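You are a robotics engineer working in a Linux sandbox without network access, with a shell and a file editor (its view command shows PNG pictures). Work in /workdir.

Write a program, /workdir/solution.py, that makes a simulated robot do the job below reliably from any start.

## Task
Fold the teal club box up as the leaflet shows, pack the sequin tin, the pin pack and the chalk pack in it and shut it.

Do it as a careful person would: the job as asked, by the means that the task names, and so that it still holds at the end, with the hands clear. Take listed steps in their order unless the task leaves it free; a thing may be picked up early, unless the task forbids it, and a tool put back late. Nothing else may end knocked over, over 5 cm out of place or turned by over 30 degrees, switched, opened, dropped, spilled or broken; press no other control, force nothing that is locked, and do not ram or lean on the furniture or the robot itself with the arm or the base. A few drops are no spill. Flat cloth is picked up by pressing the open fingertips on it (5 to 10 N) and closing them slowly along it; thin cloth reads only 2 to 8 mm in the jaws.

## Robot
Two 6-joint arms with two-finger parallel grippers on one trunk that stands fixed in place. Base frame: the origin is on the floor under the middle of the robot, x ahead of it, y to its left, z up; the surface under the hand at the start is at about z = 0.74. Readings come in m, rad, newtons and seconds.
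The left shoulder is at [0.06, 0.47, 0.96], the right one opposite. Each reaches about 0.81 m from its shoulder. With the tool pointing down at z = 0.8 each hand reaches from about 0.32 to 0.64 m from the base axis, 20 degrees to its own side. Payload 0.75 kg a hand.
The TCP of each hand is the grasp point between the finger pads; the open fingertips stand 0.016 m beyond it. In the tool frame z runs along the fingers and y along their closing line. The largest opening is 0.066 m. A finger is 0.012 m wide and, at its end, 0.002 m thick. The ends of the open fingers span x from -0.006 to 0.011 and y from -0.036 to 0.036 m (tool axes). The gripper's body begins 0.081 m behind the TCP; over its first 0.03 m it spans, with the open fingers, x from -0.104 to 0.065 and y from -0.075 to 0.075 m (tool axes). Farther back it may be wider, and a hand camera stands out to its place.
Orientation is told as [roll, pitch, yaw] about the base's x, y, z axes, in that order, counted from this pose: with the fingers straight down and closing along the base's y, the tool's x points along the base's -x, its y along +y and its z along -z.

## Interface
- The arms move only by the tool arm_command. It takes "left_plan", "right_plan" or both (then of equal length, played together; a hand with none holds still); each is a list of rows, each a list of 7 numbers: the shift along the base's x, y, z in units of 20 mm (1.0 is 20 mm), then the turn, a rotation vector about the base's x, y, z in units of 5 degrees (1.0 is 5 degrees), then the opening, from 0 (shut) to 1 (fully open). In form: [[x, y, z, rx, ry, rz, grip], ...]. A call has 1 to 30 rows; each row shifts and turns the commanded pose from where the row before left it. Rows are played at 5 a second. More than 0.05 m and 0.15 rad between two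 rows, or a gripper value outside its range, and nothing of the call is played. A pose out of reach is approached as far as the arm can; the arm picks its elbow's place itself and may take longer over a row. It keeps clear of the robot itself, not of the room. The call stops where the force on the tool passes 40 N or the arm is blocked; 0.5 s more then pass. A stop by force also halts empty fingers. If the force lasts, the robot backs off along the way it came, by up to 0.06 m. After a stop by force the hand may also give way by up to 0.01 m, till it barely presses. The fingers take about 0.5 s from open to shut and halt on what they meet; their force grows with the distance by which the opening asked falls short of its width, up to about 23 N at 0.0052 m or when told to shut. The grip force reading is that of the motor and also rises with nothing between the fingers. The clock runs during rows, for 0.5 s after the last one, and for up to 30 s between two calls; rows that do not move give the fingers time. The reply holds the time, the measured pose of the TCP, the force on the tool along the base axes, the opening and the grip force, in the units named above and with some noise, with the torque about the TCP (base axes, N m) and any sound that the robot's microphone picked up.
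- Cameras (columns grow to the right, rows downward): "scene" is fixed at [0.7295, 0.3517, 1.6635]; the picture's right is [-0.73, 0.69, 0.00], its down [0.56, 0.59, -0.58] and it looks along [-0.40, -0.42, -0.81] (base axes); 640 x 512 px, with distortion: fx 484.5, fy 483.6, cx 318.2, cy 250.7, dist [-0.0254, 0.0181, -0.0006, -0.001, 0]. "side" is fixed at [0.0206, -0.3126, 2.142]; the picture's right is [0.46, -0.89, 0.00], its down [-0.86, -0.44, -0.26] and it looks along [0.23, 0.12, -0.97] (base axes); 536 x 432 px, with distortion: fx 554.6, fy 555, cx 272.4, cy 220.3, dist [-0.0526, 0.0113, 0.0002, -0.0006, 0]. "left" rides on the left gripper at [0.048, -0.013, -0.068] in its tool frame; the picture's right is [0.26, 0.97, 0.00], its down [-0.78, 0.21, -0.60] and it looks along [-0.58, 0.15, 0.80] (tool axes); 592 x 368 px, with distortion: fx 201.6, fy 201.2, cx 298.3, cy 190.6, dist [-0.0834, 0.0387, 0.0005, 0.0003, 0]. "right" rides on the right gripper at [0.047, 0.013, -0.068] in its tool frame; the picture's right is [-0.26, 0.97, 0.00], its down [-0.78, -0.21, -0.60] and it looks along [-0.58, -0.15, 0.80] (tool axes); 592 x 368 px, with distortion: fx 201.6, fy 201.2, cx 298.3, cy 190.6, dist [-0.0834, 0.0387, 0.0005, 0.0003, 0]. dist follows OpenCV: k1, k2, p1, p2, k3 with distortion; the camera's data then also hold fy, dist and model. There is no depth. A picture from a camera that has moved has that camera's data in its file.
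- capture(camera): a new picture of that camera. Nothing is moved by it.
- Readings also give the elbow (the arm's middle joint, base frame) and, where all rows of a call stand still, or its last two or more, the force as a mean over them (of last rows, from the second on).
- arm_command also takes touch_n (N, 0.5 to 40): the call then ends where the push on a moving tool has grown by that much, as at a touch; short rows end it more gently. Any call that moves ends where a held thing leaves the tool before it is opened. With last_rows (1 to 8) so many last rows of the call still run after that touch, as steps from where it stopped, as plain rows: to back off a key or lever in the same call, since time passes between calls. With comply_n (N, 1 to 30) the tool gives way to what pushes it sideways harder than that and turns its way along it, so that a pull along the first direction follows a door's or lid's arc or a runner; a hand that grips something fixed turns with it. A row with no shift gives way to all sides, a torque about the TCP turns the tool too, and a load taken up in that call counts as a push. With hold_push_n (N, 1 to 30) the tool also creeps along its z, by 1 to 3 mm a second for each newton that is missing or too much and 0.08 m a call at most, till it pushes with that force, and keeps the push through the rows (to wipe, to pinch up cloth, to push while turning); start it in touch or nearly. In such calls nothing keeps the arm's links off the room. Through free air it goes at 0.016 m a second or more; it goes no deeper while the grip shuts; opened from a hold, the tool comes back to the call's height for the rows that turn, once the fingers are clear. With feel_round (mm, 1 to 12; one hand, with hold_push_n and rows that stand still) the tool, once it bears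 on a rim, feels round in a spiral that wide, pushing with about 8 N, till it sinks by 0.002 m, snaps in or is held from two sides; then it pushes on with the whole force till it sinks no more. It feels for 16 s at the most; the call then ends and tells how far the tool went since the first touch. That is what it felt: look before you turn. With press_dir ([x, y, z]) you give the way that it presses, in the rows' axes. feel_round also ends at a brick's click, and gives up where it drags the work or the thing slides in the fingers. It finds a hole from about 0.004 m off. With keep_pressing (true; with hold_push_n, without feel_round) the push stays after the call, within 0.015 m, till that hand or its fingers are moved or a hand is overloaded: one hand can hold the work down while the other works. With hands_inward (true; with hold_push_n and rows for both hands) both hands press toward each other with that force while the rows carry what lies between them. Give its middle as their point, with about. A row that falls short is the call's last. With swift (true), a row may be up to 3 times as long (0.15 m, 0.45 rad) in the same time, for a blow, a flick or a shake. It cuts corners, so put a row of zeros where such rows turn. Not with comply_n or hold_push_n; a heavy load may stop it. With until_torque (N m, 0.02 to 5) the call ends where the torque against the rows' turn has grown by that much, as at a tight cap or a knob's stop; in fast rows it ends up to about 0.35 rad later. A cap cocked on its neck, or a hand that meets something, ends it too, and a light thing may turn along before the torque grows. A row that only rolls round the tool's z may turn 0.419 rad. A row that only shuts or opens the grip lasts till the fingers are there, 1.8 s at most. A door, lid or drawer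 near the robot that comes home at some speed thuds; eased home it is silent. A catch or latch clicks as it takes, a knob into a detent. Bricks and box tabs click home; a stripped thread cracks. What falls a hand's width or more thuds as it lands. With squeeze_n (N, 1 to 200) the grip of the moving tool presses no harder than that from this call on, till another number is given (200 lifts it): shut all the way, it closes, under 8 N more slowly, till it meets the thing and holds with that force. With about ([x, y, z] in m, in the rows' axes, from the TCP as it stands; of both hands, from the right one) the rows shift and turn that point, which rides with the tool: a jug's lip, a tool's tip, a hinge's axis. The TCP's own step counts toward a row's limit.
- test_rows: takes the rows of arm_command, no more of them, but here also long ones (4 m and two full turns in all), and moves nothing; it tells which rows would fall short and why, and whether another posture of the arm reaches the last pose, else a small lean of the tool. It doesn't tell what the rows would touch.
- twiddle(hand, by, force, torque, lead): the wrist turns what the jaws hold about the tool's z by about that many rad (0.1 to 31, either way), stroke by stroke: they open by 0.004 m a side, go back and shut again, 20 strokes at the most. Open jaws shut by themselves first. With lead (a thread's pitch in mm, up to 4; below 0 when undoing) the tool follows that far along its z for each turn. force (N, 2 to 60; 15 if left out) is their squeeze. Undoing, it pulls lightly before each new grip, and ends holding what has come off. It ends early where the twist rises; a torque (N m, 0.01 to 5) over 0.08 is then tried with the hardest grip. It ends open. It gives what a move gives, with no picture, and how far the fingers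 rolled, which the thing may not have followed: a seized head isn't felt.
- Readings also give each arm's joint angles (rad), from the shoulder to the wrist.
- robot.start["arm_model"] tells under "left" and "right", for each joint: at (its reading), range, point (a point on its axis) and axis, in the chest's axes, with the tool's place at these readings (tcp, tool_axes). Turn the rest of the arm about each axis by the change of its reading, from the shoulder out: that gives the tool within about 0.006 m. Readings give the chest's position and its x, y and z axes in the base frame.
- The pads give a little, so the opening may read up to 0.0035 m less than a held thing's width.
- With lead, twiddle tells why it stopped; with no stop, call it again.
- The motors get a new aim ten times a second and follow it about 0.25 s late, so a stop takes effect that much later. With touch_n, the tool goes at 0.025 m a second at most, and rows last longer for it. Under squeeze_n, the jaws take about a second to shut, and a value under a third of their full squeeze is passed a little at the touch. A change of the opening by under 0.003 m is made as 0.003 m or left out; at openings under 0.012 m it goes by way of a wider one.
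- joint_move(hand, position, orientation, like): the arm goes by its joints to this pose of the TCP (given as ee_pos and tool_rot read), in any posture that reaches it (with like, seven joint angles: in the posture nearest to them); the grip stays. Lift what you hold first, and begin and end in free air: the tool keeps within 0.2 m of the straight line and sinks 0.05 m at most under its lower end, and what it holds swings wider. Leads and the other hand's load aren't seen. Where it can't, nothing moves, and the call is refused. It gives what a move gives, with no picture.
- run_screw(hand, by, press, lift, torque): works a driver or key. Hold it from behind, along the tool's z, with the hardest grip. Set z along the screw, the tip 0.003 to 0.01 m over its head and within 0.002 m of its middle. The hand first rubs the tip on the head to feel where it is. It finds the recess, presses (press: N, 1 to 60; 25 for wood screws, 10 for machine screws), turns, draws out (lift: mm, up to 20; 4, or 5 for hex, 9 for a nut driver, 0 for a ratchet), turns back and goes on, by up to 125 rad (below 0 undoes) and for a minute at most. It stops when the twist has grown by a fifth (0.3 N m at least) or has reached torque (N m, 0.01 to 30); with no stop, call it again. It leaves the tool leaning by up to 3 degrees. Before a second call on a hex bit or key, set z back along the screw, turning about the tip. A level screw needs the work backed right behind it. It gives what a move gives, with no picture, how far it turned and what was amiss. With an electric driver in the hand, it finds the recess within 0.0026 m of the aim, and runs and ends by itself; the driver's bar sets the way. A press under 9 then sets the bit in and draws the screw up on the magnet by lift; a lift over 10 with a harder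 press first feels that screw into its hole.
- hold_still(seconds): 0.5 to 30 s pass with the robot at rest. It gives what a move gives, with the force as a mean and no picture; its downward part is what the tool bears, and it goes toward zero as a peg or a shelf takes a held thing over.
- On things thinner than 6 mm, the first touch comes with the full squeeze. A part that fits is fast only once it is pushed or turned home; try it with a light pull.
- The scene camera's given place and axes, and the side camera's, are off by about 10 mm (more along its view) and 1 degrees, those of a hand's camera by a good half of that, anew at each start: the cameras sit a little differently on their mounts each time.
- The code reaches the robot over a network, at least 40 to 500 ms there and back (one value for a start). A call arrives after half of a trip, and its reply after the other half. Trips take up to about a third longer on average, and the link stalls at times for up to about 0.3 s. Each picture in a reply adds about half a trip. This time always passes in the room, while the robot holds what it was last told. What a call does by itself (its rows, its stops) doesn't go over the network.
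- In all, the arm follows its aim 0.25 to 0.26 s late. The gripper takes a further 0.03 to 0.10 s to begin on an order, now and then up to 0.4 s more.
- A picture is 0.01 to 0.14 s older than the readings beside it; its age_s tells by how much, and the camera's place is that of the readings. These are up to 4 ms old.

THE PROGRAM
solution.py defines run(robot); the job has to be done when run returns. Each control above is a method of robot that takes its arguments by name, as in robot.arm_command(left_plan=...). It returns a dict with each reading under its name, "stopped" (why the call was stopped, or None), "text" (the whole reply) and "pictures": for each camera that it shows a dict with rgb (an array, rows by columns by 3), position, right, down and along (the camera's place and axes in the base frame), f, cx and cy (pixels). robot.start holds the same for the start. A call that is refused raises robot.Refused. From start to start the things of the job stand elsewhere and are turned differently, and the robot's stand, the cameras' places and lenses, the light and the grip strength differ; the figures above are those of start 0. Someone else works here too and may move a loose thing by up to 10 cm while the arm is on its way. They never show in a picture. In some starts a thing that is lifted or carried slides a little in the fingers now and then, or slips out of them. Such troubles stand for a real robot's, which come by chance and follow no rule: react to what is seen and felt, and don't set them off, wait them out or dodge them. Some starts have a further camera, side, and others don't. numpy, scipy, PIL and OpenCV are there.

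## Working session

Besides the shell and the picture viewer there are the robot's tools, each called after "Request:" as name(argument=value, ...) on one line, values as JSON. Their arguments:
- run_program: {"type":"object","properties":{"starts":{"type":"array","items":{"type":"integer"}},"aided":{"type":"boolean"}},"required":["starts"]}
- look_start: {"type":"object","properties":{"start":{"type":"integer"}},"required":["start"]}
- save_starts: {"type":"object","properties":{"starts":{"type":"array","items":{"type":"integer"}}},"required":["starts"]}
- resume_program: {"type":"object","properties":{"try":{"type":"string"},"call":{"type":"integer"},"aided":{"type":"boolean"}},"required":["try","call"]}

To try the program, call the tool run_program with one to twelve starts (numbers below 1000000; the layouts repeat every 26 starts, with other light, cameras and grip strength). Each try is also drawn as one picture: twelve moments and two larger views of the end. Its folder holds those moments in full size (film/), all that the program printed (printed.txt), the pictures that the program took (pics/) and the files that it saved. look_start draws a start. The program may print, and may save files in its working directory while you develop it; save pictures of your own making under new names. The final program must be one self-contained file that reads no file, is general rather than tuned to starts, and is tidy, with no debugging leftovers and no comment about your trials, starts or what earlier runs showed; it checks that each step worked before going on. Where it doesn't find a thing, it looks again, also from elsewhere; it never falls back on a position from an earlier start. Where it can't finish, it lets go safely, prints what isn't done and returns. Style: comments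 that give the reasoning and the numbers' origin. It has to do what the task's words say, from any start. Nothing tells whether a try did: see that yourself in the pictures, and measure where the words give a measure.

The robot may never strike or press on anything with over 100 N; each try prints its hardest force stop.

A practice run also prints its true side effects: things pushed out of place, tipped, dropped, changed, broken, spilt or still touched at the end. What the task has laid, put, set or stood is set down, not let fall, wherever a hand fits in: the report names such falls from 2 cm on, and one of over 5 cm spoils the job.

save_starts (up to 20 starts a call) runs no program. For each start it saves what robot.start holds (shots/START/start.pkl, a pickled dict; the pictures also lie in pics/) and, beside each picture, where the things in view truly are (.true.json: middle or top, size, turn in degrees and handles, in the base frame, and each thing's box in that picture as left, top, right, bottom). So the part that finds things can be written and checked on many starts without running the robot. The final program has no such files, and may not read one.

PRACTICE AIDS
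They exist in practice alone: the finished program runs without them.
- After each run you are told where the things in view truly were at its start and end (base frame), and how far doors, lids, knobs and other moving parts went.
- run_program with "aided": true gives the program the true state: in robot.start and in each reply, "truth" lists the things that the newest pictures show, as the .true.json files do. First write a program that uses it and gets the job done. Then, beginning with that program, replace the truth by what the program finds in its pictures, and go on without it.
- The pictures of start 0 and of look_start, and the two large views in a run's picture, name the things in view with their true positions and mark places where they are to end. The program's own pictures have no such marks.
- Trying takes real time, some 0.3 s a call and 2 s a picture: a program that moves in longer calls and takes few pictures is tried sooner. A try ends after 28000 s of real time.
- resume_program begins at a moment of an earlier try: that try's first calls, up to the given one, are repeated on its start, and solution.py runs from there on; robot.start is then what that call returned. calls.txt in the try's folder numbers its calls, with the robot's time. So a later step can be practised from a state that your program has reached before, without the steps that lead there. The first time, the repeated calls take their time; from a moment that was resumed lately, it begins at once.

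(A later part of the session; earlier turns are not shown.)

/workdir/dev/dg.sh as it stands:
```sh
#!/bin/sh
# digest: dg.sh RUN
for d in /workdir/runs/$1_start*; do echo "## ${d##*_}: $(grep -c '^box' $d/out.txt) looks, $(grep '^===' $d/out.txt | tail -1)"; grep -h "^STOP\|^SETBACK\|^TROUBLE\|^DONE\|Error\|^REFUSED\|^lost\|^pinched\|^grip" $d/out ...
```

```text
truly, at the end (base frame, m): teal club box middle [0.404, -0.008, 0.741], turned 2.0 degrees; teal club box inside top [0.404, -0.006, 0.743], turned 2.0 degrees; pin pack middle [0.441, 0.019, 0.753], turned -179.0 degrees; chalk pack middle [0.4, -0.034, 0.752], turned 2.0 degrees; white lead middle [0.48, 0.503, 0.743]; white plug middle [0.459, 0.599, 0.746], turned 0.0 degrees; white plug middle [0.501, 0.599, 0.746], turned 0.0 degrees; teal club box wall top middle [0.407, -0.086, 0.79], turned to 80.9 degrees (shut 90.0, open 0.0); teal club box left front ear middle [0.35, -0.088, 0.765], turned to 89.6 degrees (shut 90.0, open 0.0); teal club box front wall middle [0.407, -0.089, 0.766], turned to 89.4 degrees (shut 90.0, open 0.0); teal club box inner wall middle [0.407, -0.082, 0.767], turned to 98.2 degrees (shut 90.0, open 0.0); teal club box lid flap middle [0.407, -0.078, 0.763], turned to 85.6 degrees (shut 90.0, open 0.0); teal club box back wall middle [0.401, 0.075, 0.766], turned to 88.2 degrees (shut 90.0, open 0.0); teal club box left back ear middle [0.343, 0.068, 0.765], turned to 90.4 degrees (shut 90.0, open 0.0); teal club box right back ear middle [0.461, 0.07, 0.766], turned to 95.2 degrees (shut 90.0, open 0.0); teal club box right front ear middle [0.521, -0.092, 0.765], turned to -68.4 degrees (shut 90.0, open 0.0)
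truly, parts that move: teal club box left back ear turns from 90 (shut) to 0 (open) degrees: 0 at the start, -73.9 to 159 on the way, 90.4 at the end; teal club box left lid wing turns from 90 (shut) to 0 (open) degrees: 0 at the start, 0 to 153.2 on the way, 90 at the end; teal club box left side turns from 90 (shut) to 0 (open) degrees: 0 at the start, 0 to 159.4 on the way, 91.5 at the end; teal club box back wall turns from 90 (shut) to 0 (open) degrees: -0 at the start, -1.1 to 90.6 on the way, 88.2 at the end; teal club box lid turns from 90 (shut) to 0 (open) degrees: 0 at the start, -0.3 to 94.3 on the way, 94.3 at the end; teal club box lid flap turns from 90 (shut) to 0 (open) degrees: 0 at the start, 0 to 117.3 on the way, 85.6 at the end; teal club box left front ear turns from 90 (shut) to 0 (open) degrees: -0 at the start, -74 to 143.1 on the way, 89.6 at the end; teal club box inner wall turns from 90 (shut) to 0 (open) degrees: 0 at the start, -0.3 to 110.2 on the way, 98.2 at the end

start 139: the program ran to its end; ended at 1277 s after 525 calls; force stops 0; side effects: none; picture: runs/078_start139/film.png
truly, at the start (base frame, m): teal club box middle [0.43, -0.152, 0.741], turned 31.0 degrees; sequin tin middle [0.603, -0.491, 0.75], turned 77.0 degrees; teal club box inside top [0.429, -0.151, 0.743], turned 31.0 degrees; pin pack middle [0.386, -0.475, 0.75], turned -101.0 degrees; chalk pack middle [0.604, 0.278, 0.749], turned -52.0 degrees; teal club box lid middle [0.323, 0.024, 0.741], turned to -0.0 degrees (shut 90.0, open 0.0); teal club box back wall middle [0.375, -0.062, 0.741], turned to -0.0 degrees (shut 90.0, open 0.0); teal club box right lid wing middle [0.407, 0.079, 0.741], turned to 0.0 degrees (shut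 90.0, open 0.0); teal club box left front ear middle [0.392, -0.302, 0.741], turned to -0.0 degrees (shut 90.0, open 0.0); teal club box lid flap middle [0.273, 0.106, 0.741], turned to 0.0 degrees (shut 90.0, open 0.0); teal club box right back ear middle [0.47, -0.005, 0.741], turned to 0.0 degrees (shut 90.0, open 0.0); teal club box left lid wing middle [0.236, -0.026, 0.741], turned to 0.0 degrees (shut 90.0, open 0.0); teal club box inner wall middle [0.514, -0.289, 0.741], turned to 0.0 degrees (shut 90.0, open 0.0); teal club box wall top middle [0.5, -0.266, 0.741], turned to -0.0 degrees (shut 90.0, open 0.0); teal club box left back ear middle [0.281, -0.12, 0.741], turned to 0.0 degrees (shut 90.0, open 0.0); teal club box front wall middle [0.485, -0.243, 0.741], turned to -0.0 degrees (shut 90.0, open 0.0)
truly, at the end (base frame, m): teal club box middle [0.401, -0.003, 0.741], turned 5.0 degrees; sequin tin middle [0.366, 0.015, 0.753], turned -180.0 degrees; teal club box inside top [0.401, -0.001, 0.743], turned 5.0 degrees; pin pack middle [0.434, 0.025, 0.753], turned 4.0 degrees; chalk pack middle [0.403, -0.032, 0.752], turned 6.0 degrees; teal club box lid flap middle [0.38, 0.24, 0.879], turned to 54.8 degrees (shut 90.0, open 0.0); teal club box left lid wing middle [0.303, 0.164, 0.83], turned to 86.7 degrees (shut 90.0, open 0.0); teal club box lid middle [0.385, 0.18, 0.814], turned to 4.0 degrees (shut 90.0, open 0.0); teal club box right lid wing middle [0.467, 0.179, 0.83], turned to 89.8 degrees (shut 90.0, open 0.0); teal club box wall top middle [0.408, -0.081, 0.79], turned to 80.5 degrees (shut 90.0, open 0.0); teal club box left back ear middle [0.336, 0.069, 0.765], turned to 91.9 degrees (shut 90.0, open 0.0); teal club box back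 wall middle [0.392, 0.099, 0.755], turned to 32.9 degrees (shut 90.0, open 0.0); teal club box right front ear middle [0.465, -0.076, 0.765], turned to 89.6 degrees (shut 90.0, open 0.0); teal club box inner wall middle [0.408, -0.077, 0.767], turned to 98.5 degrees (shut 90.0, open 0.0); teal club box front wall middle [0.409, -0.084, 0.766], turned to 89.5 degrees (shut 90.0, open 0.0); teal club box right back ear middle [0.453, 0.078, 0.765], turned to 96.2 degrees (shut 90.0, open 0.0)
truly, parts that move: teal club box lid turns from 90 (shut) to 0 (open) degrees: -0 at the start, -0.1 to 18.5 on the way, 4 at the end; teal club box back wall turns from 90 (shut) to 0 (open) degrees: -0 at the start, -1.2 to 90.6 on the way, 32.9 at the end; teal club box right lid wing turns from 90 (shut) to 0 (open) degrees: 0 at the start, 0 to 154.4 on the way, 89.8 at the end; teal club box left front ear turns from 90 (shut) to 0 (open) degrees: -0 at the start, -70.6 to 141.7 on the way, 89.6 at the end; teal club box lid flap turns from 90 (shut) to 0 (open) degrees: 0 at the start, 0 to 118.2 on the way, 54.8 at the end; teal club box right back ear turns from 90 (shut) to 0 (open) degrees: 0 at the start, -76.2 to 171 on the way, 96.2 at the end; teal club box left lid wing turns from 90 (shut) to 0 (open) degrees: 0 at the start, 0 to 149.6 on the way, 86.7 at the end; teal club box inner wall turns from 90 (shut) to 0 (open) degrees: 0 at the start, -0.4 to 109.6 on the way, 98.5 at the end

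start 140: the program ran to its end; ended at 681 s after 257 calls; force stops 0; side effects: none; picture: runs/078_start140/film.png
truly, at the start (base frame, m): teal club box middle [0.433, -0.138, 0.741], turned 27.0 degrees; sequin tin middle [0.537, -0.448, 0.75], turned -21.0 degrees; teal club box inside top [0.432, -0.137, 0.743], turned 27.0 degrees; pin pack middle [0.362, -0.539, 0.75], turned 160.0 degrees; chalk pack middle [0.32, 0.252, 0.749], turned 148.0 degrees; teal club box left lid wing middle [0.248, 0.002, 0.741], turned to 0.0 degrees (shut 90.0, open 0.0); teal club box lid middle [0.339, 0.045, 0.741], turned to 0.0 degrees (shut 90.0, open 0.0); teal club box left back ear middle [0.287, -0.095, 0.741], turned to 0.0 degrees (shut 90.0, open 0.0); teal club box back wall middle [0.385, -0.044, 0.741], turned to -0.0 degrees (shut 90.0, open 0.0); teal club box lid flap middle [0.295, 0.13, 0.741], turned to 0.0 degrees (shut 90.0, open 0.0); teal club box left front ear middle [0.384, -0.285, 0.741], turned to -0.0 degrees (shut 90.0, open 0.0); teal club box right lid wing middle [0.427, 0.094, 0.741], turned to 0.0 degrees (shut 90.0, open 0.0); teal club box left side middle [0.335, -0.189, 0.741], turned to 0.0 degrees (shut 90.0, open 0.0); teal club box right back ear middle [0.483, 0.006, 0.741], turned to 0.0 degrees (shut 90.0, open 0.0); teal club box inner wall middle [0.506, -0.281, 0.741], turned to 0.0 degrees (shut 90.0, open 0.0); teal club box wall top middle [0.494, -0.257, 0.741], turned to -0.0 degrees (shut 90.0, open 0.0)
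truly, at the end (base frame, m): teal club box middle [0.412, -0.055, 0.742], turned -11.0 degrees; sequin tin middle [0.537, -0.448, 0.75], turned -21.0 degrees; teal club box inside top [0.413, -0.053, 0.743], turned -11.0 degrees; pin pack middle [0.362, -0.539, 0.75], turned 160.0 degrees; chalk pack middle [0.36, 0.335, 0.749], turned -180.0 degrees; teal club box right side middle [0.496, -0.071, 0.766], turned to 93.9 degrees (shut 90.0, open 0.0); teal club box right front ear middle [0.495, -0.173, 0.767], turned to -41.4 degrees (shut 90.0, open 0.0); teal club box front wall middle [0.392, -0.159, 0.742], turned to 0.0 degrees (shut 90.0, open 0.0); teal club box right back ear middle [0.532, 0.022, 0.767], turned to -41.4 degrees (shut 90.0, open 0.0); teal club box left back ear middle [0.324, 0.069, 0.742], turned to 0.4 degrees (shut 90.0, open 0.0); teal club box wall top middle [0.387, -0.186, 0.742], turned to 0.2 degrees (shut 90.0, open 0.0); teal club box back wall middle [0.433, 0.049, 0.742], turned to 0.0 degrees (shut 90.0, open 0.0); teal club box inner wall middle [0.382, -0.212, 0.742], turned to -0.0 degrees (shut 90.0, open 0.0); teal club box left side middle [0.304, -0.034, 0.742], turned to 1.1 degrees (shut 90.0, open 0.0); teal club box left lid wing middle [0.354, 0.17, 0.742], turned to 0.5 degrees (shut 90.0, open 0.0); teal club box left front ear middle [0.283, -0.139, 0.742], turned to 0.0 degrees (shut 90.0, open 0.0)
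truly, parts that move: teal club box left lid wing turns from 90 (shut) to 0 (open) degrees: 0 at the start, 0 to 0.5 on the way, 0.5 at the end; teal club box lid turns from 90 (shut) to 0 (open) degrees: 0 at the start, 0 to 0 on the way, -0 at the end; teal club box left back ear turns from 90 (shut) to 0 (open) degrees: 0 at the start, 0 to 0.4 on the way, 0.4 at the end; teal club box back wall turns from 90 (shut) to 0 (open) degrees: -0 at the start, -0 to 1.4 on the way, 0 at the end; teal club box lid flap turns from 90 (shut) to 0 (open) degrees: 0 at the start, 0 to 0.1 on the way, 0.1 at the end; teal club box left front ear turns from 90 (shut) to 0 (open) degrees: -0 at the start, -0 to -0 on the way, 0 at the end; teal club box right lid wing turns from 90 (shut) to 0 (open) degrees: 0 at the start, 0 to 0.1 on the way, 0.1 at the end; teal club box left side turns from 90 (shut) to 0 (open) degrees: 0 at the start, 0 to 4.6 on the way, 1.1 at the end

start 141: the program ran to its end; ended at 1500 s after 569 calls; force stops 1, the hardest at 42 N; side effects: none; picture: runs/078_start141/film.png
truly, at the start (base frame, m): teal club box middle [0.353, -0.105, 0.741], turned -17.0 degrees; sequin tin middle [0.466, -0.498, 0.75], turned 90.0 degrees; teal club box inside top [0.354, -0.103, 0.743], turned -17.0 degrees; pin pack middle [0.321, -0.419, 0.75], turned 35.0 degrees; chalk pack middle [0.334, 0.286, 0.749], turned 1.0 degrees; teal club box left back ear middle [0.278, 0.028, 0.741], turned to 0.0 degrees (shut 90.0, open 0.0); teal club box left side middle [0.247, -0.073, 0.741], turned to 0.0 degrees (shut 90.0, open 0.0); teal club box back wall middle [0.384, -0.004, 0.741], turned to -0.0 degrees (shut 90.0, open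 0.0); teal club box left lid wing middle [0.318, 0.125, 0.741], turned to 0.0 degrees (shut 90.0, open 0.0); teal club box left front ear middle [0.216, -0.176, 0.741], turned to -0.0 degrees (shut 90.0, open 0.0); teal club box lid middle [0.413, 0.093, 0.741], turned to 0.0 degrees (shut 90.0, open 0.0); teal club box front wall middle [0.323, -0.206, 0.741], turned to -0.0 degrees (shut 90.0, open 0.0); teal club box right back ear middle [0.489, -0.036, 0.741], turned to 0.0 degrees (shut 90.0, open 0.0); teal club box right side middle [0.459, -0.137, 0.741], turned to 0.0 degrees (shut 90.0, open 0.0); teal club box wall top middle [0.315, -0.232, 0.741], turned to -0.0 degrees (shut 90.0, open 0.0); teal club box inner wall middle [0.307, -0.258, 0.741], turned to 0.0 degrees (shut 90.0, open 0.0)
truly, at the end (base frame, m): teal club box middle [0.394, -0.011, 0.741], turned 2.0 degrees; sequin tin middle [0.358, 0.01, 0.753], turned -178.0 degrees; teal club box inside top [0.394, -0.009, 0.743], turned 2.0 degrees; pin pack middle [0.427, 0.017, 0.753], turned -179.0 degrees; chalk pack middle [0.396, -0.043, 0.752], turned -179.0 degrees; white lead middle [0.38, 0.503, 0.743]; white plug middle [0.359, 0.599, 0.746], turned 0.0 degrees; white plug middle [0.401, 0.599, 0.746], turned 0.0 degrees; teal club box wall top middle [0.397, -0.089, 0.79], turned to 80.1 degrees (shut 90.0, open 0.0); teal club box left front ear middle [0.34, -0.091, 0.765], turned to 89.6 degrees (shut 90.0, open 0.0); teal club box front wall middle [0.397, -0.093, 0.766], turned to 89.4 degrees (shut 90.0, open 0.0); teal club box inner wall middle [0.397, -0.085, 0.767], turned to 98.9 degrees (shut 90.0, open 0.0); teal club box lid flap middle [0.396, -0.081, 0.766], turned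 to 86.7 degrees (shut 90.0, open 0.0); teal club box back wall middle [0.391, 0.071, 0.766], turned to 88.3 degrees (shut 90.0, open 0.0); teal club box left back ear middle [0.331, 0.064, 0.765], turned to 91.2 degrees (shut 90.0, open 0.0); teal club box right back ear middle [0.451, 0.067, 0.765], turned to 96.2 degrees (shut 90.0, open 0.0)
truly, parts that move: teal club box left back ear turns from 90 (shut) to 0 (open) degrees: 0 at the start, -71.9 to 161.9 on the way, 91.2 at the end; teal club box left side turns from 90 (shut) to 0 (open) degrees: 0 at the start, 0 to 158.8 on the way, 90.3 at the end; teal club box back wall turns from 90 (shut) to 0 (open) degrees: -0 at the start, -0.8 to 90.6 on the way, 88.3 at the end; teal club box left lid wing turns from 90 (shut) to 0 (open) degrees: 0 at the start, 0 to 147.7 on the way, 87.9 at the end; teal club box left front ear turns from 90 (shut) to 0 (open) degrees: -0 at the start, -72 to 135.5 on the way, 89.6 at the end; teal club box lid turns from 90 (shut) to 0 (open) degrees: 0 at the start, -0.1 to 93.2 on the way, 93.2 at the end; teal club box front wall turns from 90 (shut) to 0 (open) degrees: -0 at the start, -0 to 90 on the way, 89.4 at the end; teal club box right back ear turns from 90 (shut) to 0 (open) degrees: 0 at the start, -77.7 to 172 on the way, 96.2 at the end

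start 142: the program ran to its end; ended at 1359 s after 537 calls; force stops 0; side effects: none; picture: runs/078_start142/film.png
truly, at the start (base frame, m): teal club box middle [0.361, -0.132, 0.741], turned 23.0 degrees; sequin tin middle [0.287, -0.431, 0.75], turned 0.0 degrees; teal club box inside top [0.36, -0.131, 0.743], turned 23.0 degrees; pin pack middle [0.585, -0.394, 0.75], turned 94.0 degrees; chalk pack middle [0.422, 0.32, 0.749], turned -76.0 degrees; teal club box right lid wing middle [0.372, 0.1, 0.741], turned to 0.0 degrees (shut 90.0, open 0.0); teal club box right back ear middle [0.422, 0.008, 0.741], turned to 0.0 degrees (shut 90.0, open 0.0); teal club box lid middle [0.281, 0.058, 0.741], turned to -0.0 degrees (shut 90.0, open 0.0); teal club box back wall middle [0.32, -0.035, 0.741], turned to -0.0 degrees (shut 90.0, open 0.0); teal club box lid flap middle [0.243, 0.146, 0.741], turned to 0.0 degrees (shut 90.0, open 0.0); teal club box left lid wing middle [0.187, 0.022, 0.741], turned to 0.0 degrees (shut 90.0, open 0.0); teal club box right side middle [0.463, -0.089, 0.741], turned to 0.0 degrees (shut 90.0, open 0.0); teal club box left back ear middle [0.218, -0.078, 0.741], turned to 0.0 degrees (shut 90.0, open 0.0); teal club box inner wall middle [0.423, -0.28, 0.741], turned to -0.0 degrees (shut 90.0, open 0.0); teal club box wall top middle [0.413, -0.255, 0.741], turned to -0.0 degrees (shut 90.0, open 0.0); teal club box left front ear middle [0.301, -0.274, 0.741], turned to -0.0 degrees (shut 90.0, open 0.0)
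truly, at the end (base frame, m): teal club box middle [0.424, -0.138, 0.742], turned 5.0 degrees; sequin tin middle [0.287, -0.431, 0.75], turned 0.0 degrees; teal club box inside top [0.423, -0.137, 0.743], turned 5.0 degrees; pin pack middle [0.585, -0.394, 0.75], turned 94.0 degrees; chalk pack middle [0.421, 0.337, 0.749], turned 179.0 degrees; teal club box lid flap middle [0.402, 0.112, 0.847], turned to 68.0 degrees (shut 90.0, open 0.0); teal club box right lid wing middle [0.489, 0.053, 0.802], turned to 90.7 degrees (shut 90.0, open 0.0); teal club box lid middle [0.407, 0.054, 0.785], turned to 35.1 degrees (shut 90.0, open 0.0); teal club box left lid wing middle [0.324, 0.039, 0.802], turned to 83.7 degrees (shut 90.0, open 0.0); teal club box right back ear middle [0.475, -0.056, 0.765], turned to 91.1 degrees (shut 90.0, open 0.0); teal club box back wall middle [0.414, -0.033, 0.742], turned to -0.8 degrees (shut 90.0, open 0.0); teal club box left back ear middle [0.358, -0.066, 0.766], turned to 90.1 degrees (shut 90.0, open 0.0); teal club box left side middle [0.337, -0.146, 0.766], turned to 90.2 degrees (shut 90.0, open 0.0); teal club box left front ear middle [0.373, -0.222, 0.765], turned to 89.6 degrees (shut 90.0, open 0.0); teal club box wall top middle [0.43, -0.217, 0.79], turned to 80.0 degrees (shut 90.0, open 0.0); teal club box right side middle [0.509, -0.131, 0.766], turned to 91.5 degrees (shut 90.0, open 0.0)
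truly, parts that move: teal club box right lid wing turns from 90 (shut) to 0 (open) degrees: 0 at the start, 0 to 156.4 on the way, 90.7 at the end; teal club box right back ear turns from 90 (shut) to 0 (open) degrees: 0 at the start, -75.7 to 161.4 on the way, 91.1 at the end; teal club box lid turns from 90 (shut) to 0 (open) degrees: -0 at the start, -0.2 to 76.1 on the way, 35.1 at the end; teal club box back wall turns from 90 (shut) to 0 (open) degrees: -0 at the start, -1.1 to 8.6 on the way, -0.8 at the end; teal club box lid flap turns from 90 (shut) to 0 (open) degrees: 0 at the start, 0 to 117.9 on the way, 68 at the end; teal club box left lid wing turns from 90 (shut) to 0 (open) degrees: 0 at the start, 0 to 144.6 on the way, 83.7 at the end; teal club box right side turns from 90 (shut) to 0 (open) degrees: 0 at the start, 0 to 160 on the way, 91.5 at the end; teal club box left back ear turns from 90 (shut) to 0 (open) degrees: 0 at the start, -73 to 156.8 on the way, 90.1 at the end

start 143: the program ran to its end; ended at 1381 s after 554 calls; force stops 0; side effects: none; picture: runs/078_start143/film.png
truly, at the start (base frame, m): teal club box middle [0.409, -0.166, 0.741], turned -15.0 degrees; sequin tin middle [0.433, -0.484, 0.75], turned 124.0 degrees; teal club box inside top [0.41, -0.164, 0.743], turned -15.0 degrees; pin pack middle [0.588, -0.447, 0.75], turned 36.0 degrees; chalk pack middle [0.288, 0.23, 0.749], turned 117.0 degrees; teal club box left back ear middle [0.329, -0.036, 0.741], turned to 0.0 degrees (shut 90.0, open 0.0); teal club box left lid wing middle [0.365, 0.062, 0.741], turned to 0.0 degrees (shut 90.0, open 0.0); teal club box left side middle [0.302, -0.138, 0.741], turned to 0.0 degrees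 (shut 90.0, open 0.0); teal club box back wall middle [0.436, -0.064, 0.741], turned to -0.0 degrees (shut 90.0, open 0.0); teal club box lid middle [0.462, 0.034, 0.741], turned to 0.0 degrees (shut 90.0, open 0.0); teal club box inner wall middle [0.369, -0.321, 0.741], turned to 0.0 degrees (shut 90.0, open 0.0); teal club box wall top middle [0.375, -0.295, 0.741], turned to -0.0 degrees (shut 90.0, open 0.0); teal club box front wall middle [0.382, -0.268, 0.741], turned to -0.0 degrees (shut 90.0, open 0.0); teal club box left front ear middle [0.275, -0.242, 0.741], turned to -0.0 degrees (shut 90.0, open 0.0); teal club box right front ear middle [0.489, -0.298, 0.741], turned to -0.0 degrees (shut 90.0, open 0.0); teal club box lid flap middle [0.486, 0.126, 0.741], turned to 0.0 degrees (shut 90.0, open 0.0)
truly, at the end (base frame, m): teal club box middle [0.42, -0.011, 0.741], turned 2.0 degrees; sequin tin middle [0.381, 0.007, 0.753], turned -179.0 degrees; teal club box inside top [0.42, -0.01, 0.743], turned 2.0 degrees; pin pack middle [0.451, 0.015, 0.753], turned 1.0 degrees; chalk pack middle [0.42, -0.042, 0.752], turned -178.0 degrees; teal club box lid flap middle [0.414, 0.164, 0.927], turned to 60.6 degrees (shut 90.0, open 0.0); teal club box right lid wing middle [0.497, 0.128, 0.854], turned to 89.4 degrees (shut 90.0, open 0.0); teal club box lid middle [0.414, 0.14, 0.843], turned to 18.0 degrees (shut 90.0, open 0.0); teal club box left lid wing middle [0.331, 0.122, 0.854], turned to 83.2 degrees (shut 90.0, open 0.0); teal club box left side middle [0.334, -0.014, 0.766], turned to 91.0 degrees (shut 90.0, open 0.0); teal club box right back ear middle [0.479, 0.066, 0.768], turned to 96.5 degrees (shut 90.0, open 0.0); teal club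 box back wall middle [0.416, 0.087, 0.758], turned to 44.4 degrees (shut 90.0, open 0.0); teal club box left back ear middle [0.358, 0.064, 0.765], turned to 92.3 degrees (shut 90.0, open 0.0); teal club box left front ear middle [0.366, -0.092, 0.765], turned to 89.6 degrees (shut 90.0, open 0.0); teal club box wall top middle [0.423, -0.09, 0.79], turned to 80.3 degrees (shut 90.0, open 0.0); teal club box inner wall middle [0.422, -0.086, 0.767], turned to 98.8 degrees (shut 90.0, open 0.0)
truly, parts that move: teal club box left back ear turns from 90 (shut) to 0 (open) degrees: 0 at the start, -74.6 to 164.3 on the way, 92.3 at the end; teal club box left lid wing turns from 90 (shut) to 0 (open) degrees: 0 at the start, 0 to 149 on the way, 83.2 at the end; teal club box left side turns from 90 (shut) to 0 (open) degrees: 0 at the start, 0 to 159.6 on the way, 91 at the end; teal club box back wall turns from 90 (shut) to 0 (open) degrees: -0 at the start, -0.7 to 91.5 on the way, 44.4 at the end; teal club box lid turns from 90 (shut) to 0 (open) degrees: 0 at the start, -0.1 to 40.8 on the way, 18 at the end; teal club box inner wall turns from 90 (shut) to 0 (open) degrees: 0 at the start, -0.4 to 109.4 on the way, 98.8 at the end; teal club box wall top turns from 90 (shut) to 0 (open) degrees: -0 at the start, -0 to 97.9 on the way, 80.3 at the end; teal club box front wall turns from 90 (shut) to 0 (open) degrees: -0 at the start, -0 to 90.5 on the way, 89.4 at the end

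start 145: the program ran to its end; ended at 1418 s after 527 calls; force stops 0; side effects: none; picture: runs/078_start145/film.png
truly, at the start (base frame, m): teal club box middle [0.43, -0.2, 0.741], turned 52.0 degrees; sequin tin middle [0.306, -0.406, 0.75], turned 41.0 degrees; teal club box inside top [0.429, -0.199, 0.743], turned 52.0 degrees; pin pack middle [0.401, -0.48, 0.75], turned 50.0 degrees; chalk pack middle [0.473, 0.245, 0.749], turned 72.0 degrees; teal club box right lid wing middle [0.329, 0.008, 0.741], turned to 0.0 degrees (shut 90.0, open 0.0); teal club box lid middle [0.268, -0.072, 0.741], turned to -0.0 degrees (shut 90.0, open 0.0); teal club box lid flap middle [0.193, -0.012, 0.741], turned to 0.0 degrees (shut 90.0, open 0.0); teal club box right back ear middle [0.416, -0.049, 0.741], turned to 0.0 degrees (shut 90.0, open 0.0); teal club box back wall middle [0.347, -0.135, 0.741], turned to -0.0 degrees (shut 90.0, open 0.0); teal club box left lid wing middle [0.203, -0.149, 0.741], turned to 0.0 degrees (shut 90.0, open 0.0); teal club box left back ear middle [0.279, -0.221, 0.741], turned to 0.0 degrees (shut 90.0, open 0.0); teal club box left side middle [0.361, -0.287, 0.741], turned to 0.0 degrees (shut 90.0, open 0.0); teal club box left front ear middle [0.445, -0.354, 0.741], turned to -0.0 degrees (shut 90.0, open 0.0); teal club box right side middle [0.499, -0.114, 0.741], turned to -0.0 degrees (shut 90.0, open 0.0); teal club box front wall middle [0.513, -0.266, 0.741], turned to -0.0 degrees (shut 90.0, open 0.0)
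truly, at the end (base frame, m): teal club box middle [0.407, -0.006, 0.741], turned 6.0 degrees; sequin tin middle [0.365, 0.012, 0.753], turned -174.0 degrees; teal club box inside top [0.406, -0.004, 0.743], turned 6.0 degrees; pin pack middle [0.43, 0.022, 0.753], turned -176.0 degrees; chalk pack middle [0.405, -0.033, 0.752], turned -174.0 degrees; teal club box lid flap middle [0.389, 0.159, 0.93], turned to 65.9 degrees (shut 90.0, open 0.0); teal club box lid middle [0.391, 0.14, 0.846], turned to 18.8 degrees (shut 90.0, open 0.0); teal club box right lid wing middle [0.475, 0.133, 0.856], turned to 89.3 degrees (shut 90.0, open 0.0); teal club box left lid wing middle [0.309, 0.116, 0.856], turned to 83.5 degrees (shut 90.0, open 0.0); teal club box wall top middle [0.415, -0.084, 0.79], turned to 80.4 degrees (shut 90.0, open 0.0); teal club box right front ear middle [0.53, -0.085, 0.763], turned to -63.0 degrees (shut 90.0, open 0.0); teal club box front wall middle [0.415, -0.088, 0.766], turned to 89.4 degrees (shut 90.0, open 0.0); teal club box inner wall middle [0.414, -0.081, 0.767], turned to 98.6 degrees (shut 90.0, open 0.0); teal club box back wall middle [0.396, 0.092, 0.759], turned to 46.4 degrees (shut 90.0, open 0.0); teal club box right back ear middle [0.46, 0.075, 0.768], turned to 96.1 degrees (shut 90.0, open 0.0); teal club box left front ear middle [0.358, -0.09, 0.765], turned to 89.6 degrees (shut 90.0, open 0.0)
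truly, parts that move: teal club box right lid wing turns from 90 (shut) to 0 (open) degrees: 0 at the start, 0 to 153.1 on the way, 89.3 at the end; teal club box lid turns from 90 (shut) to 0 (open) degrees: -0 at the start, -0.3 to 40.8 on the way, 18.8 at the end; teal club box lid flap turns from 90 (shut) to 0 (open) degrees: 0 at the start, 0 to 118.1 on the way, 65.9 at the end; teal club box right back ear turns from 90 (shut) to 0 (open) degrees: 0 at the start, -76.7 to 170.5 on the way, 96.1 at the end; teal club box back wall turns from 90 (shut) to 0 (open) degrees: -0 at the start, -0.7 to 91.4 on the way, 46.4 at the end; teal club box left lid wing turns from 90 (shut) to 0 (open) degrees: 0 at the start, 0 to 148.9 on the way, 83.5 at the end; teal club box left back ear turns from 90 (shut) to 0 (open) degrees: 0 at the start, -70.9 to 163.9 on the way, 93 at the end; teal club box left side turns from 90 (shut) to 0 (open) degrees: 0 at the start, 0 to 158.5 on the way, 91 at the end
```

```bash
cd /workdir; dev/dg.sh 078 70
```

```text
## start122: 35 looks, === mark packed call 534 1299s
 grip chalk pack 35.4 7.5 131s l; pinched 20.7 835s r; pinched 17.7 837s r; pinched 8.4 839s r; grip sequin tin 0.0 20.0 1144s r; SETBACK the sequin tin is not gripped across its width; grip sequin tin 48.9 7.4 1183s r; grip pin pack 41.1 7.1 1225s r; grip chalk pack 35.4 7.3 1260s l;5x SETBACK the lid jams; TROUBLE the lid does not stay shut;
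## start129: 34 looks, === mark packed call 591 1591s
 grip chalk pack 35.4 7.9 154s l; SETBACK the fingertip slipped over the edge; pinched 20.7 892s r; pinched 17.5 894s r; pinched 8.5 896s r; SETBACK the fingertip slipped over the edge; grip sequin tin 48.3 7.4 1437s r; grip pin pack 41.2 7.3 1490s r; grip chalk pack 35.4 7.2 1552s l; DONE cpu 125.36 wall 2387.56;
## start135: 38 looks, === mark packed call 573 1542s
 grip chalk pack 35.5 6.6 141s l; SETBACK the fingertip slipped over the edge; pinched 8.3 1014s r; SETBACK the fingertip slipped over the edge; grip sequin tin 48.6 7.5 1387s r; grip pin pack 41.3 7.4 1439s r; grip chalk pack 35.5 6.5 1504s l;5x SETBACK the lid jams; TROUBLE the lid does not stay shut;
## start136: 1 looks, === mark surveyed call 50 102s
 TROUBLE the sequin tin was not found;
## start137: 29 looks, === mark packed call 538 1486s
 grip chalk pack 35.6 8.1 152s l; pinched 18.7 949s r; pinched 8.3 951s r; grip sequin tin 48.6 7.0 1333s r; grip pin pack 41.0 7.6 1387s r; grip chalk pack 35.6 7.6 1446s l; SETBACK the lid jams; TROUBLE the box is not to be recognised;
## start138: 29 looks, === mark packed call 523 1507s
 STOP call 1 ['left hand out of reach, approached as far as the arm can; grip chalk pack 35.5 7.4 170s l; SETBACK the fingertip slipped over the edge; pinched 16.3 934s r; pinched 8.2 937s r; SETBACK the fingertip slipped over the edge; grip sequin tin 48.8 8.9 1355s r; grip pin pack 41.1 7.1 1406s r; grip chalk pack 35.4 8.5 1460s l; DONE cpu 104.62 wall 2190.05;
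## start139: 28 looks, === mark packed call 460 1141s
 pinched 8.4 730s r; grip sequin tin 48.3 7.2 1026s r; grip pin pack 41.2 6.6 1066s r; grip chalk pack 35.3 8.1 1110s l;5x SETBACK the box has been moved; TROUBLE the lid does not stay shut;
## start140: 13 looks, === mark cleared call 79 188s
 grip chalk pack 35.5 7.7 159s l;6x SETBACK the fingertip slipped over the edge; TROUBLE the right side does not stay up;
## start141: 29 looks, === mark packed call 528 1378s
 grip chalk pack 35.6 5.6 132s l; STOP call 285 stopped in row 20 (left hand): the force on the tool pas; SETBACK the right hand was stopped; pinched 8.3 892s r; grip sequin tin 48.3 6.7 1208s r; grip pin pack 41.3 5.6 1256s r; grip chalk pack 35.5 7.4 1308s l; STOP call 490 stopped in row 10 (left hand): the held thing left the t; SETBACK the left hand was stopped; grip chalk pack 35.5 6.2 1342s l; DONE cpu 104.1 wall 2050.21;
## start142: 29 looks, === mark wings call 429 1088s
 grip chalk pack 35.5 7.4 144s l; pinched 8.7 816s r;2x SETBACK the hands cannot both reach the box; TROUBLE the back wall does not stay up;
## start143: 27 looks, === mark packed call 522 1303s
 grip chalk pack 35.6 6.1 170s l; pinched 17.5 846s r; pinched 8.3 848s r; grip sequin tin 49.0 7.5 1156s r; grip pin pack 41.2 6.8 1202s r; grip chalk pack 35.5 7.4 1263s l; SETBACK the lid jams; TROUBLE the box is not to be recognised;
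## start145: 27 looks, === mark packed call 496 1337s
 grip chalk pack 35.6 7.7 145s l; pinched 19.7 872s r; pinched 18.5 874s r; pinched 8.5 876s r; grip sequin tin 48.9 7.8 1208s r; grip pin pack 41.2 7.7 1250s r; grip chalk pack 35.6 8.0 1294s l; SETBACK the lid jams; TROUBLE the box is not to be recognised;
```

```bash
cd /workdir/dev; cat i_shut.py
```

```text
# ---------------------------------------------------------------- shutting

HALF_SHUT = 155     # degrees of the back wall's and the lid's creases together; the flap is then just over the front wall
SHUT = {'back': 89, 'lid': 93, 'flap': 86}


def lid_turn(box):
    return box.state['back'] + box.state['lid']


def closing_way(box):
    """The shut fingers push on the lid's outer face. The back wall turns first, till the back ears stop it; the push
    moves toward the hinge meanwhile, so that the wall is upright before the wings come down past those ears."""
    first, out, way = min(lid_turn(box), HALF_SHUT - 6), box.axes[:, 1], None
    for total in steps(first, HALF_SHUT, 3):
        back = np.interp(total, [first, max(118, first + 5)], [box.state['back'], 91])
        bent = box.changed({'back': back, 'lid': total - min(back, 90)})
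        point = bent.at('lid', 0, 284 - np.interp(total, [22, 38, 50, 80, 118, 160], [12, 28, 30, 45, 85, 90]), -3.5)
        if not way:
            way = Way(box, point + out * .05 + UP * np.interp(total, [90, 150], [.01, .05])).to(point + out * .01, step=.01)
        way.to(point, crease_force(bent, 'back' if back < 90 else 'lid', point), box=bent,
               turn=box.axes[:, 0] * rad(np.interp(total, [110, 180], [0, 5])))
    return way


def stopping_grips(arm, box, wall, things):
    """Grips whose open fingertips stand just off the front or the back wall, so that the box cannot slide that way."""
    sign, height = (1, 42) if wall == 'back' else (-1, 32)
    out, spot = box.axes[:, 1] * sign, box.at('base', 0, 85 * sign, height)
    way = Way(box, spot + out * .03 + UP * .06, FULL_OPENING).to(spot + out * .015).to(spot + out * .0045, step=.003).to(rows=2)
    return rated([Grip(arm, tool_axes(leaning(-out, tilt), box.axes[:, 0] * way_round), 0, -abs(tilt - 40) * .01)
                  for tilt in (20, 30, 40, 50) for way_round in (1, -1)], [way], things)


def tucking_ways(box):
    """The jaws straddle the lid's front corner, one fingertip on the lid and the leading one 28 mm down the flap.
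    They take the lid over, push the flap in past upright, and lower it inside the front wall."""
    out, span = box.axes[:, 1], .052

    def straddling(gape, flap, back):
        bent = box.changed({'back': back, 'lid': 180 - back - gape, 'flap': flap})
        point = bent.at('flap', 0, 310.5, -1.5)
        tilt = deg(np.arcsin((point - bent.at('lid', 0, 282.5, -1.5)) @ bent.inward('lid') / span)) - gape
        return bent, point, box.axes[:, 0] * rad(tilt - 15)

    gape, flap, back = 180 - lid_turn(box), box.state['flap'], box.state['back']
    bent, point, turn = straddling(gape, flap, back)
    point = point + bent.away('lid') * .006
    take = Way(box, point - out * .02 + UP * .06, span, turn=turn).to(point + UP * .012).to(point, step=.004)
    bent, point, turn = straddling(gape - 4, flap, back)
    take.to(point + bent.away('lid') * .004, -UP * 1.5, turn=turn, step=.004).to(rows=2)
    push = take.onward()
    for angles in np.linspace((gape - 4, flap, back), (20, 112, 87), 10):
        bent, point, turn = straddling(*angles)
        push.to(point, out * np.interp(angles[1] - flap, [0, 25], [1, 3]) - UP * 1.5, box=bent, turn=turn)
    lower = push.to(rows=2).onward()
    for gape in steps(20, 11.5, 1.5):
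        bent, point, turn = straddling(gape, 112 - (20 - gape) * .7, 87)
        lower.to(point, (out - UP) * 2.5, box=bent, turn=turn)
    return [take, push, lower]


def pressing_way(box, grip):
    """For the fingertip on the lid, after the tuck: the hand turns about it, which lifts the other one out of the box,
    and it presses the lid home."""
    last = grip.ways[-1]
    point = grip.arm.point(grip.path(last).q[-1], pad(-grip.finger, last.openings[-1]))
    way = Way(box, point, last.openings[-1], -UP * 2.5, last.turns[-1]).to(turn=box.axes[:, 0] * rad(-23), opening=.062, rows=8)
    way.to(vec(*point[:2], TABLE + .051), -UP * 6, step=.003).to(force=-UP * 13, rows=3).to(rows=3)
    return way.by(UP * .003, force=ZERO, rows=3).by(UP * .02, step=.004).by(UP * .06)


class Shutter(Packer):

    def set_stop(self, grip):
        self.approach(grip)
        self.follow(grip, grip.ways[0])
        self.holds[grip.arm] = None
        say(self, 'stop', grip)

    def close_lid(self):
        box, out, things = self.box, self.box.axes[:, 1], self.obstacles()
        sweep = closing_way(box)
        tuck = best(rated(pad_grips(self.front_hand, -out, 15), tucking_ways(sweep.boxes[-1])[:1], things), 'the flap')
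        pushers = rated([Grip(self.lid_hand, tool_axes(leaning(-out, 50), box.axes[:, 0]) @ about(2, rad(roll)))
                         for roll in range(0, 360, 90)], [sweep], things)
        for grip in pushers:
            grip.merit += crowding(arm_gap(grip.swept[-1], tuck.swept))
        pusher, stop = best_pair(pushers, stopping_grips(self.front_hand, box, 'front', things))
        self.set_stop(stop)
        self.approach(pusher)
        self.confirm(pusher.arm)
        for piece in sweep.pieces(12):
            self.follow(pusher, piece)
            say(self, 'sweep', pusher, ['back', 'lid', 'flap'])
            if norm(pusher.arm.force) > 18:
                raise Trouble('the lid jams')
        self.holds[pusher.arm], self.box = None, sweep.boxes[-1]
        self.follow(stop, stop.ways[0].onward().by(UP * .01 - out * .04).by(UP * .05 - out * .03))
        self.look({'back': 90, 'lid': 64, 'flap': box.state['flap']}, [stop.arm] * 2)

        box, out = self.box, self.box.axes[:, 1]
        if lid_turn(box) < HALF_SHUT - 14:
            raise Trouble('the lid has not come over')
        take, push, lower = ways = tucking_ways(box)
        tuck = best(rated(pad_grips(self.front_hand, -out, 15), ways, things), 'the flap')
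        self.approach(tuck)
        self.follow(tuck, take)
        say(self, 'take', tuck)
        self.holds[tuck.arm] = None
        self.follow(pusher, sweep.onward().by((UP + out) * .02, force=ZERO).by(out * .07 + UP * .02))
        stop = best(stopping_grips(self.lid_hand, box, 'back', things), 'the back wall')
        self.set_stop(stop)
        for way in push, lower:
            self.follow(tuck, way)
            say(self, 'tuck', tuck)
        self.follow(Grip(tuck.arm, tuck.axes, -tuck.finger), pressing_way(box, tuck))
        self.follow(stop, stop.ways[0].onward().by(out * .03).by(UP * .06))
        self.holds.clear()
        self.box = box.changed(SHUT)

    def press_lid(self):
        spot = self.box.at('lid', 0, 265, -1.5)
        way = Way(self.box, spot + UP * .06).to(spot + UP * .005).to(vec(*spot[:2], TABLE + .051), -UP * 6, step=.003)
        way.to(force=-UP * 16, rows=3).to(rows=3).by(UP * .003, force=ZERO, rows=3).by(UP * .06)
        grip = best([grip for arm in self.arms.values() for grip in rated(tip_grips(arm, spot, TILTS), [way], [])], 'the lid')
        self.approach(grip)
        self.confirm(grip.arm)
        self.follow(grip, way)

    def shut(self):
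        def step():
            if lid_turn(self.box) > 167:
                return self.press_lid()
            if lid_turn(self.box) < 25:
                self.fold_back()
            self.bring(self.stage_pose('shut'))
            self.close_lid()
        self.until(lambda: lid_turn(self.box) > 176.5, step, SHUT, 'the lid does not stay shut', 5)
```

```bash
cd /workdir/runs; for d in 078_start{122,135,137,143,145,129,138,141,139}; do echo "## $d"; awk '/=== mark cleared/{f=1} /=== mark sides/{f=0} f' $d/out.txt | grep  '^pressed\|^dwell' | sed 's/ tip .*| miss/ miss/' | cut -c1-70 | tr '\n' ';'; echo; awk '/=== mark cleared/{f=1} /=== mark sides/{f=0} f' $d/out.txt | grep '^box' | tail -1 | cut -c1-160;  done
```

```text
## 078_start122
pressed 6 261s r miss 2.3 0.5 5.6 | F 6 2 11 | 143.0;pressed 10 262s r miss 1.1 0.3 3.7 | F 8 2 14 | 146.8;pressed 14 263s r miss -1.0 0.4 1.1 | F 9 1 15 | 152.4;pressed 18 264s r miss -3.1 0.0 -3.5 | F 11 2 16 | 160.4;dwell 269s r miss -3.3 0.1 -3.6 | F 12 -0 17 | 160.7;pressed 6 321s l miss 1.1 2.7 4.2 | F -5 2 10 | 146.4;pressed 10 322s l miss 1.5 2.7 3.7 | F -7 1 13 | 147.5;pressed 14 323s l miss 2.7 2.7 1.6 | F -8 1 14 | 151.5;pressed 18 324s l miss 5.1 2.7 -2.8 | F -6 -3 13 | 159.2;dwell 329s l miss 5.3 3.0 -3.1 | F -6 -3 13 | 159.7;
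box c152 342s q85 411 -58 -13.0 (3 2 0.4) rfe 99/-43 ls 94 lfe -40 lbe -40
## 078_start135
pressed 6 278s r miss 0.8 1.0 6.1 | F 3 -2 15 | 144.1;pressed 10 280s r miss -0.8 0.9 3.8 | F 4 -2 16 | 148.5;pressed 14 281s r miss -4.2 0.9 -2.2 | F 9 2 13 | 159.5;dwell 286s r miss -4.7 0.7 -2.7 | F 11 0 14 | 160.5;pressed 6 436s l miss -1.5 1.8 3.0 | F -8 4 13 | 147.4;pressed 10 437s l miss -0.9 1.8 1.9 | F -10 3 13 | 149.8;pressed 14 438s l miss 1.3 1.7 -2.5 | F -8 -2 13 | 158.3;dwell 443s l miss 1.7 1.8 -3.3 | F -6 -2 12 | 159.5;
box c180 465s q83 394 -56 -13.0 (3 0 0.6) ls 94 lfe -40 lbe -37
## 078_start137
pressed 6 287s r miss 2.3 1.1 6.2 | F 7 1 12 | 143.0;pressed 10 289s r miss 0.1 1.0 3.4 | F 6 -0 16 | 148.0;pressed 14 290s r miss -3.0 0.9 -2.7 | F 10 2 14 | 159.4;dwell 295s r miss -3.3 0.9 -3.2 | F 10 3 14 | 160.4;pressed 6 349s l miss -0.5 -1.5 4.1 | F -8 2 12 | 146.8;pressed 10 351s l miss 0.2 -1.4 3.1 | F -7 -1 13 | 148.6;pressed 14 352s l miss 2.6 -1.2 -1.1 | F -5 -3 12 | 156.7;dwell 357s l miss 3.2 -1.1 -2.6 | F -8 -3 12 | 159.3;
box c156 375s q86 411 -60 -11.4 (7 2 0.4) ls 94 lfe -40 lbe -40
## 078_start143
pressed 6 284s r miss 2.5 3.5 5.9 | F 7 2 11 | 142.9;pressed 10 286s r miss 0.7 3.3 3.7 | F 6 2 14 | 147.2;pressed 14 287s r miss -0.7 3.2 1.2 | F 10 3 14 | 152.3;pressed 18 288s r miss -2.9 3.0 -3.6 | F 12 2 15 | 160.6;dwell 293s r miss -3.2 3.0 -3.7 | F 11 2 16 | 160.7;pressed 6 346s l miss -0.5 -0.1 3.4 | F -9 4 13 | 147.0;pressed 10 347s l miss 0.3 0.2 2.2 | F -9 2 14 | 149.5 | box 412.8 -65;pressed 14 348s l miss 2.9 -0.0 -2.4 | F -5 -2 12 | 158.5;dwell 353s l miss 3.2 0.2 -3.2 | F -5 -4 12 | 159.6;
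box c174 374s q81 411 -63 -11.6 (-2 2 0.6) rfe 124/-43 ls 93 lfe -40 lbe 116/-40
## 078_start145
pressed 6 277s r miss 3.1 2.4 5.5 | F 5 -0 12 | 142.8;pressed 10 278s r miss 1.0 2.2 3.1 | F 6 -1 15 | 147.5;pressed 14 280s r miss -1.9 2.4 -1.9 | F 9 1 14 | 157.4;dwell 285s r miss -2.6 2.4 -3.5 | F 10 1 14 | 160.3;pressed 6 348s r miss -1.2 -0.3 4.1 | F -7 -3 12 | 145.6;pressed 10 349s r miss 0.2 -0.1 1.9 | F -7 1 13 | 149.3;pressed 14 351s r miss 2.4 -0.4 -1.3 | F -7 3 10 | 156.2;dwell 355s r miss 2.9 -0.7 -2.6 | F -6 5 9 | 158.5;
box c153 377s q76 412 -70 -7.6 (1 -3 -0.4) rfe 123/-42 ls 95 lfe -38 lbe -39
## 078_start129
pressed 6 279s r miss 3.0 0.6 4.8 | F 5 -1 13 | 143.6;pressed 10 280s r miss 1.7 0.5 3.0 | F 8 1 15 | 147.3;pressed 14 282s r miss -1.1 0.5 -1.0 | F 10 1 14 | 155.7;dwell 287s r miss -2.5 0.3 -3.6 | F 11 1 14 | 160.2;pressed 6 434s l miss -2.7 3.2 1.3 | F -9 4 13 | 147.2;pressed 10 435s l miss -1.6 3.1 0.4 | F -10 3 15 | 150.0;pressed 14 436s l miss 0.7 3.2 -4.1 | F -7 -0 13 | 158.6;dwell 441s l miss 1.2 3.4 -4.6 | F -8 1 12 | 159.6;
box c179 464s q81 391 -58 -12.4 (-1 2 -0.1) rfe 118/-41 ls 94 lfe -40 lbe 115/-41
## 078_start138
pressed 6 279s r miss 2.4 1.9 5.2 | F 6 0 12 | 143.6;pressed 10 281s r miss 0.8 1.6 3.5 | F 9 2 13 | 147.4;pressed 14 282s r miss -1.4 1.8 -0.1 | F 11 3 12 | 154.6;dwell 288s r miss -3.0 1.6 -3.5 | F 12 5 13 | 160.1;pressed 6 446s l miss -2.7 1.7 3.7 | F -10 3 15 | 147.2;pressed 10 447s l miss -2.0 1.9 2.4 | F -9 3 17 | 150.1;pressed 14 449s l miss 0.3 2.0 -2.1 | F -8 -2 13 | 158.8;dwell 454s l miss 0.6 2.1 -2.4 | F -8 -2 13 | 159.4;
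box c170 477s q79 395 -60 -11.9 (-1 -1 1.1) rfe 121/-41 ls 94 lfe -40 lbe 120/-41
## 078_start141
pressed 6 224s r miss 3.3 3.5 5.3 | F 6 1 11 | 142.6;pressed 10 226s r miss 1.8 3.2 3.5 | F 9 2 12 | 146.4;pressed 14 227s r miss 0.3 3.2 1.1 | F 12 5 13 | 151.4;pressed 18 228s r miss -2.3 2.8 -3.7 | F 15 6 13 | 160.1;dwell 233s r miss -2.5 2.6 -4.0 | F 13 5 15 | 160.6;pressed 6 289s l miss -2.5 -0.0 3.4 | F -8 3 11 | 145.6;pressed 10 291s l miss -1.4 -0.2 2.2 | F -8 2 15 | 148.2;pressed 14 292s l miss 0.7 -0.0 -1.4 | F -7 -1 13 | 155.2;dwell 297s l miss 1.8 0.4 -3.3 | F -6 -2 12 | 158.8;
box c136 311s q83 405 -62 -13.7 (9 1 0.4) rfe 99/-43 ls 93 lfe -39 lbe -38
## 078_start139
pressed 6 213s r miss 1.3 1.2 6.4 | F 6 1 11 | 142.5;pressed 10 214s r miss -0.4 1.5 3.8 | F 7 -1 17 | 147.3;pressed 14 215s r miss -2.7 1.7 -0.1 | F 10 3 14 | 154.6;dwell 220s r miss -4.5 1.4 -3.2 | F 11 3 13 | 160.2;pressed 6 272s l miss -1.3 -1.2 4.1 | F -9 3 13 | 145.4;pressed 10 274s l miss -0.3 -1.0 2.8 | F -8 1 14 | 147.8;pressed 14 275s l miss 1.2 -1.2 0.3 | F -7 -2 12 | 152.5;dwell 280s l miss 2.6 -1.0 -2.6 | F -5 -5 11 | 158.4;
box c127 301s q81 412 -60 -11.7 (0 0 -0.8) rfe 117/-41 ls 92 lfe -37 lbe -39
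```

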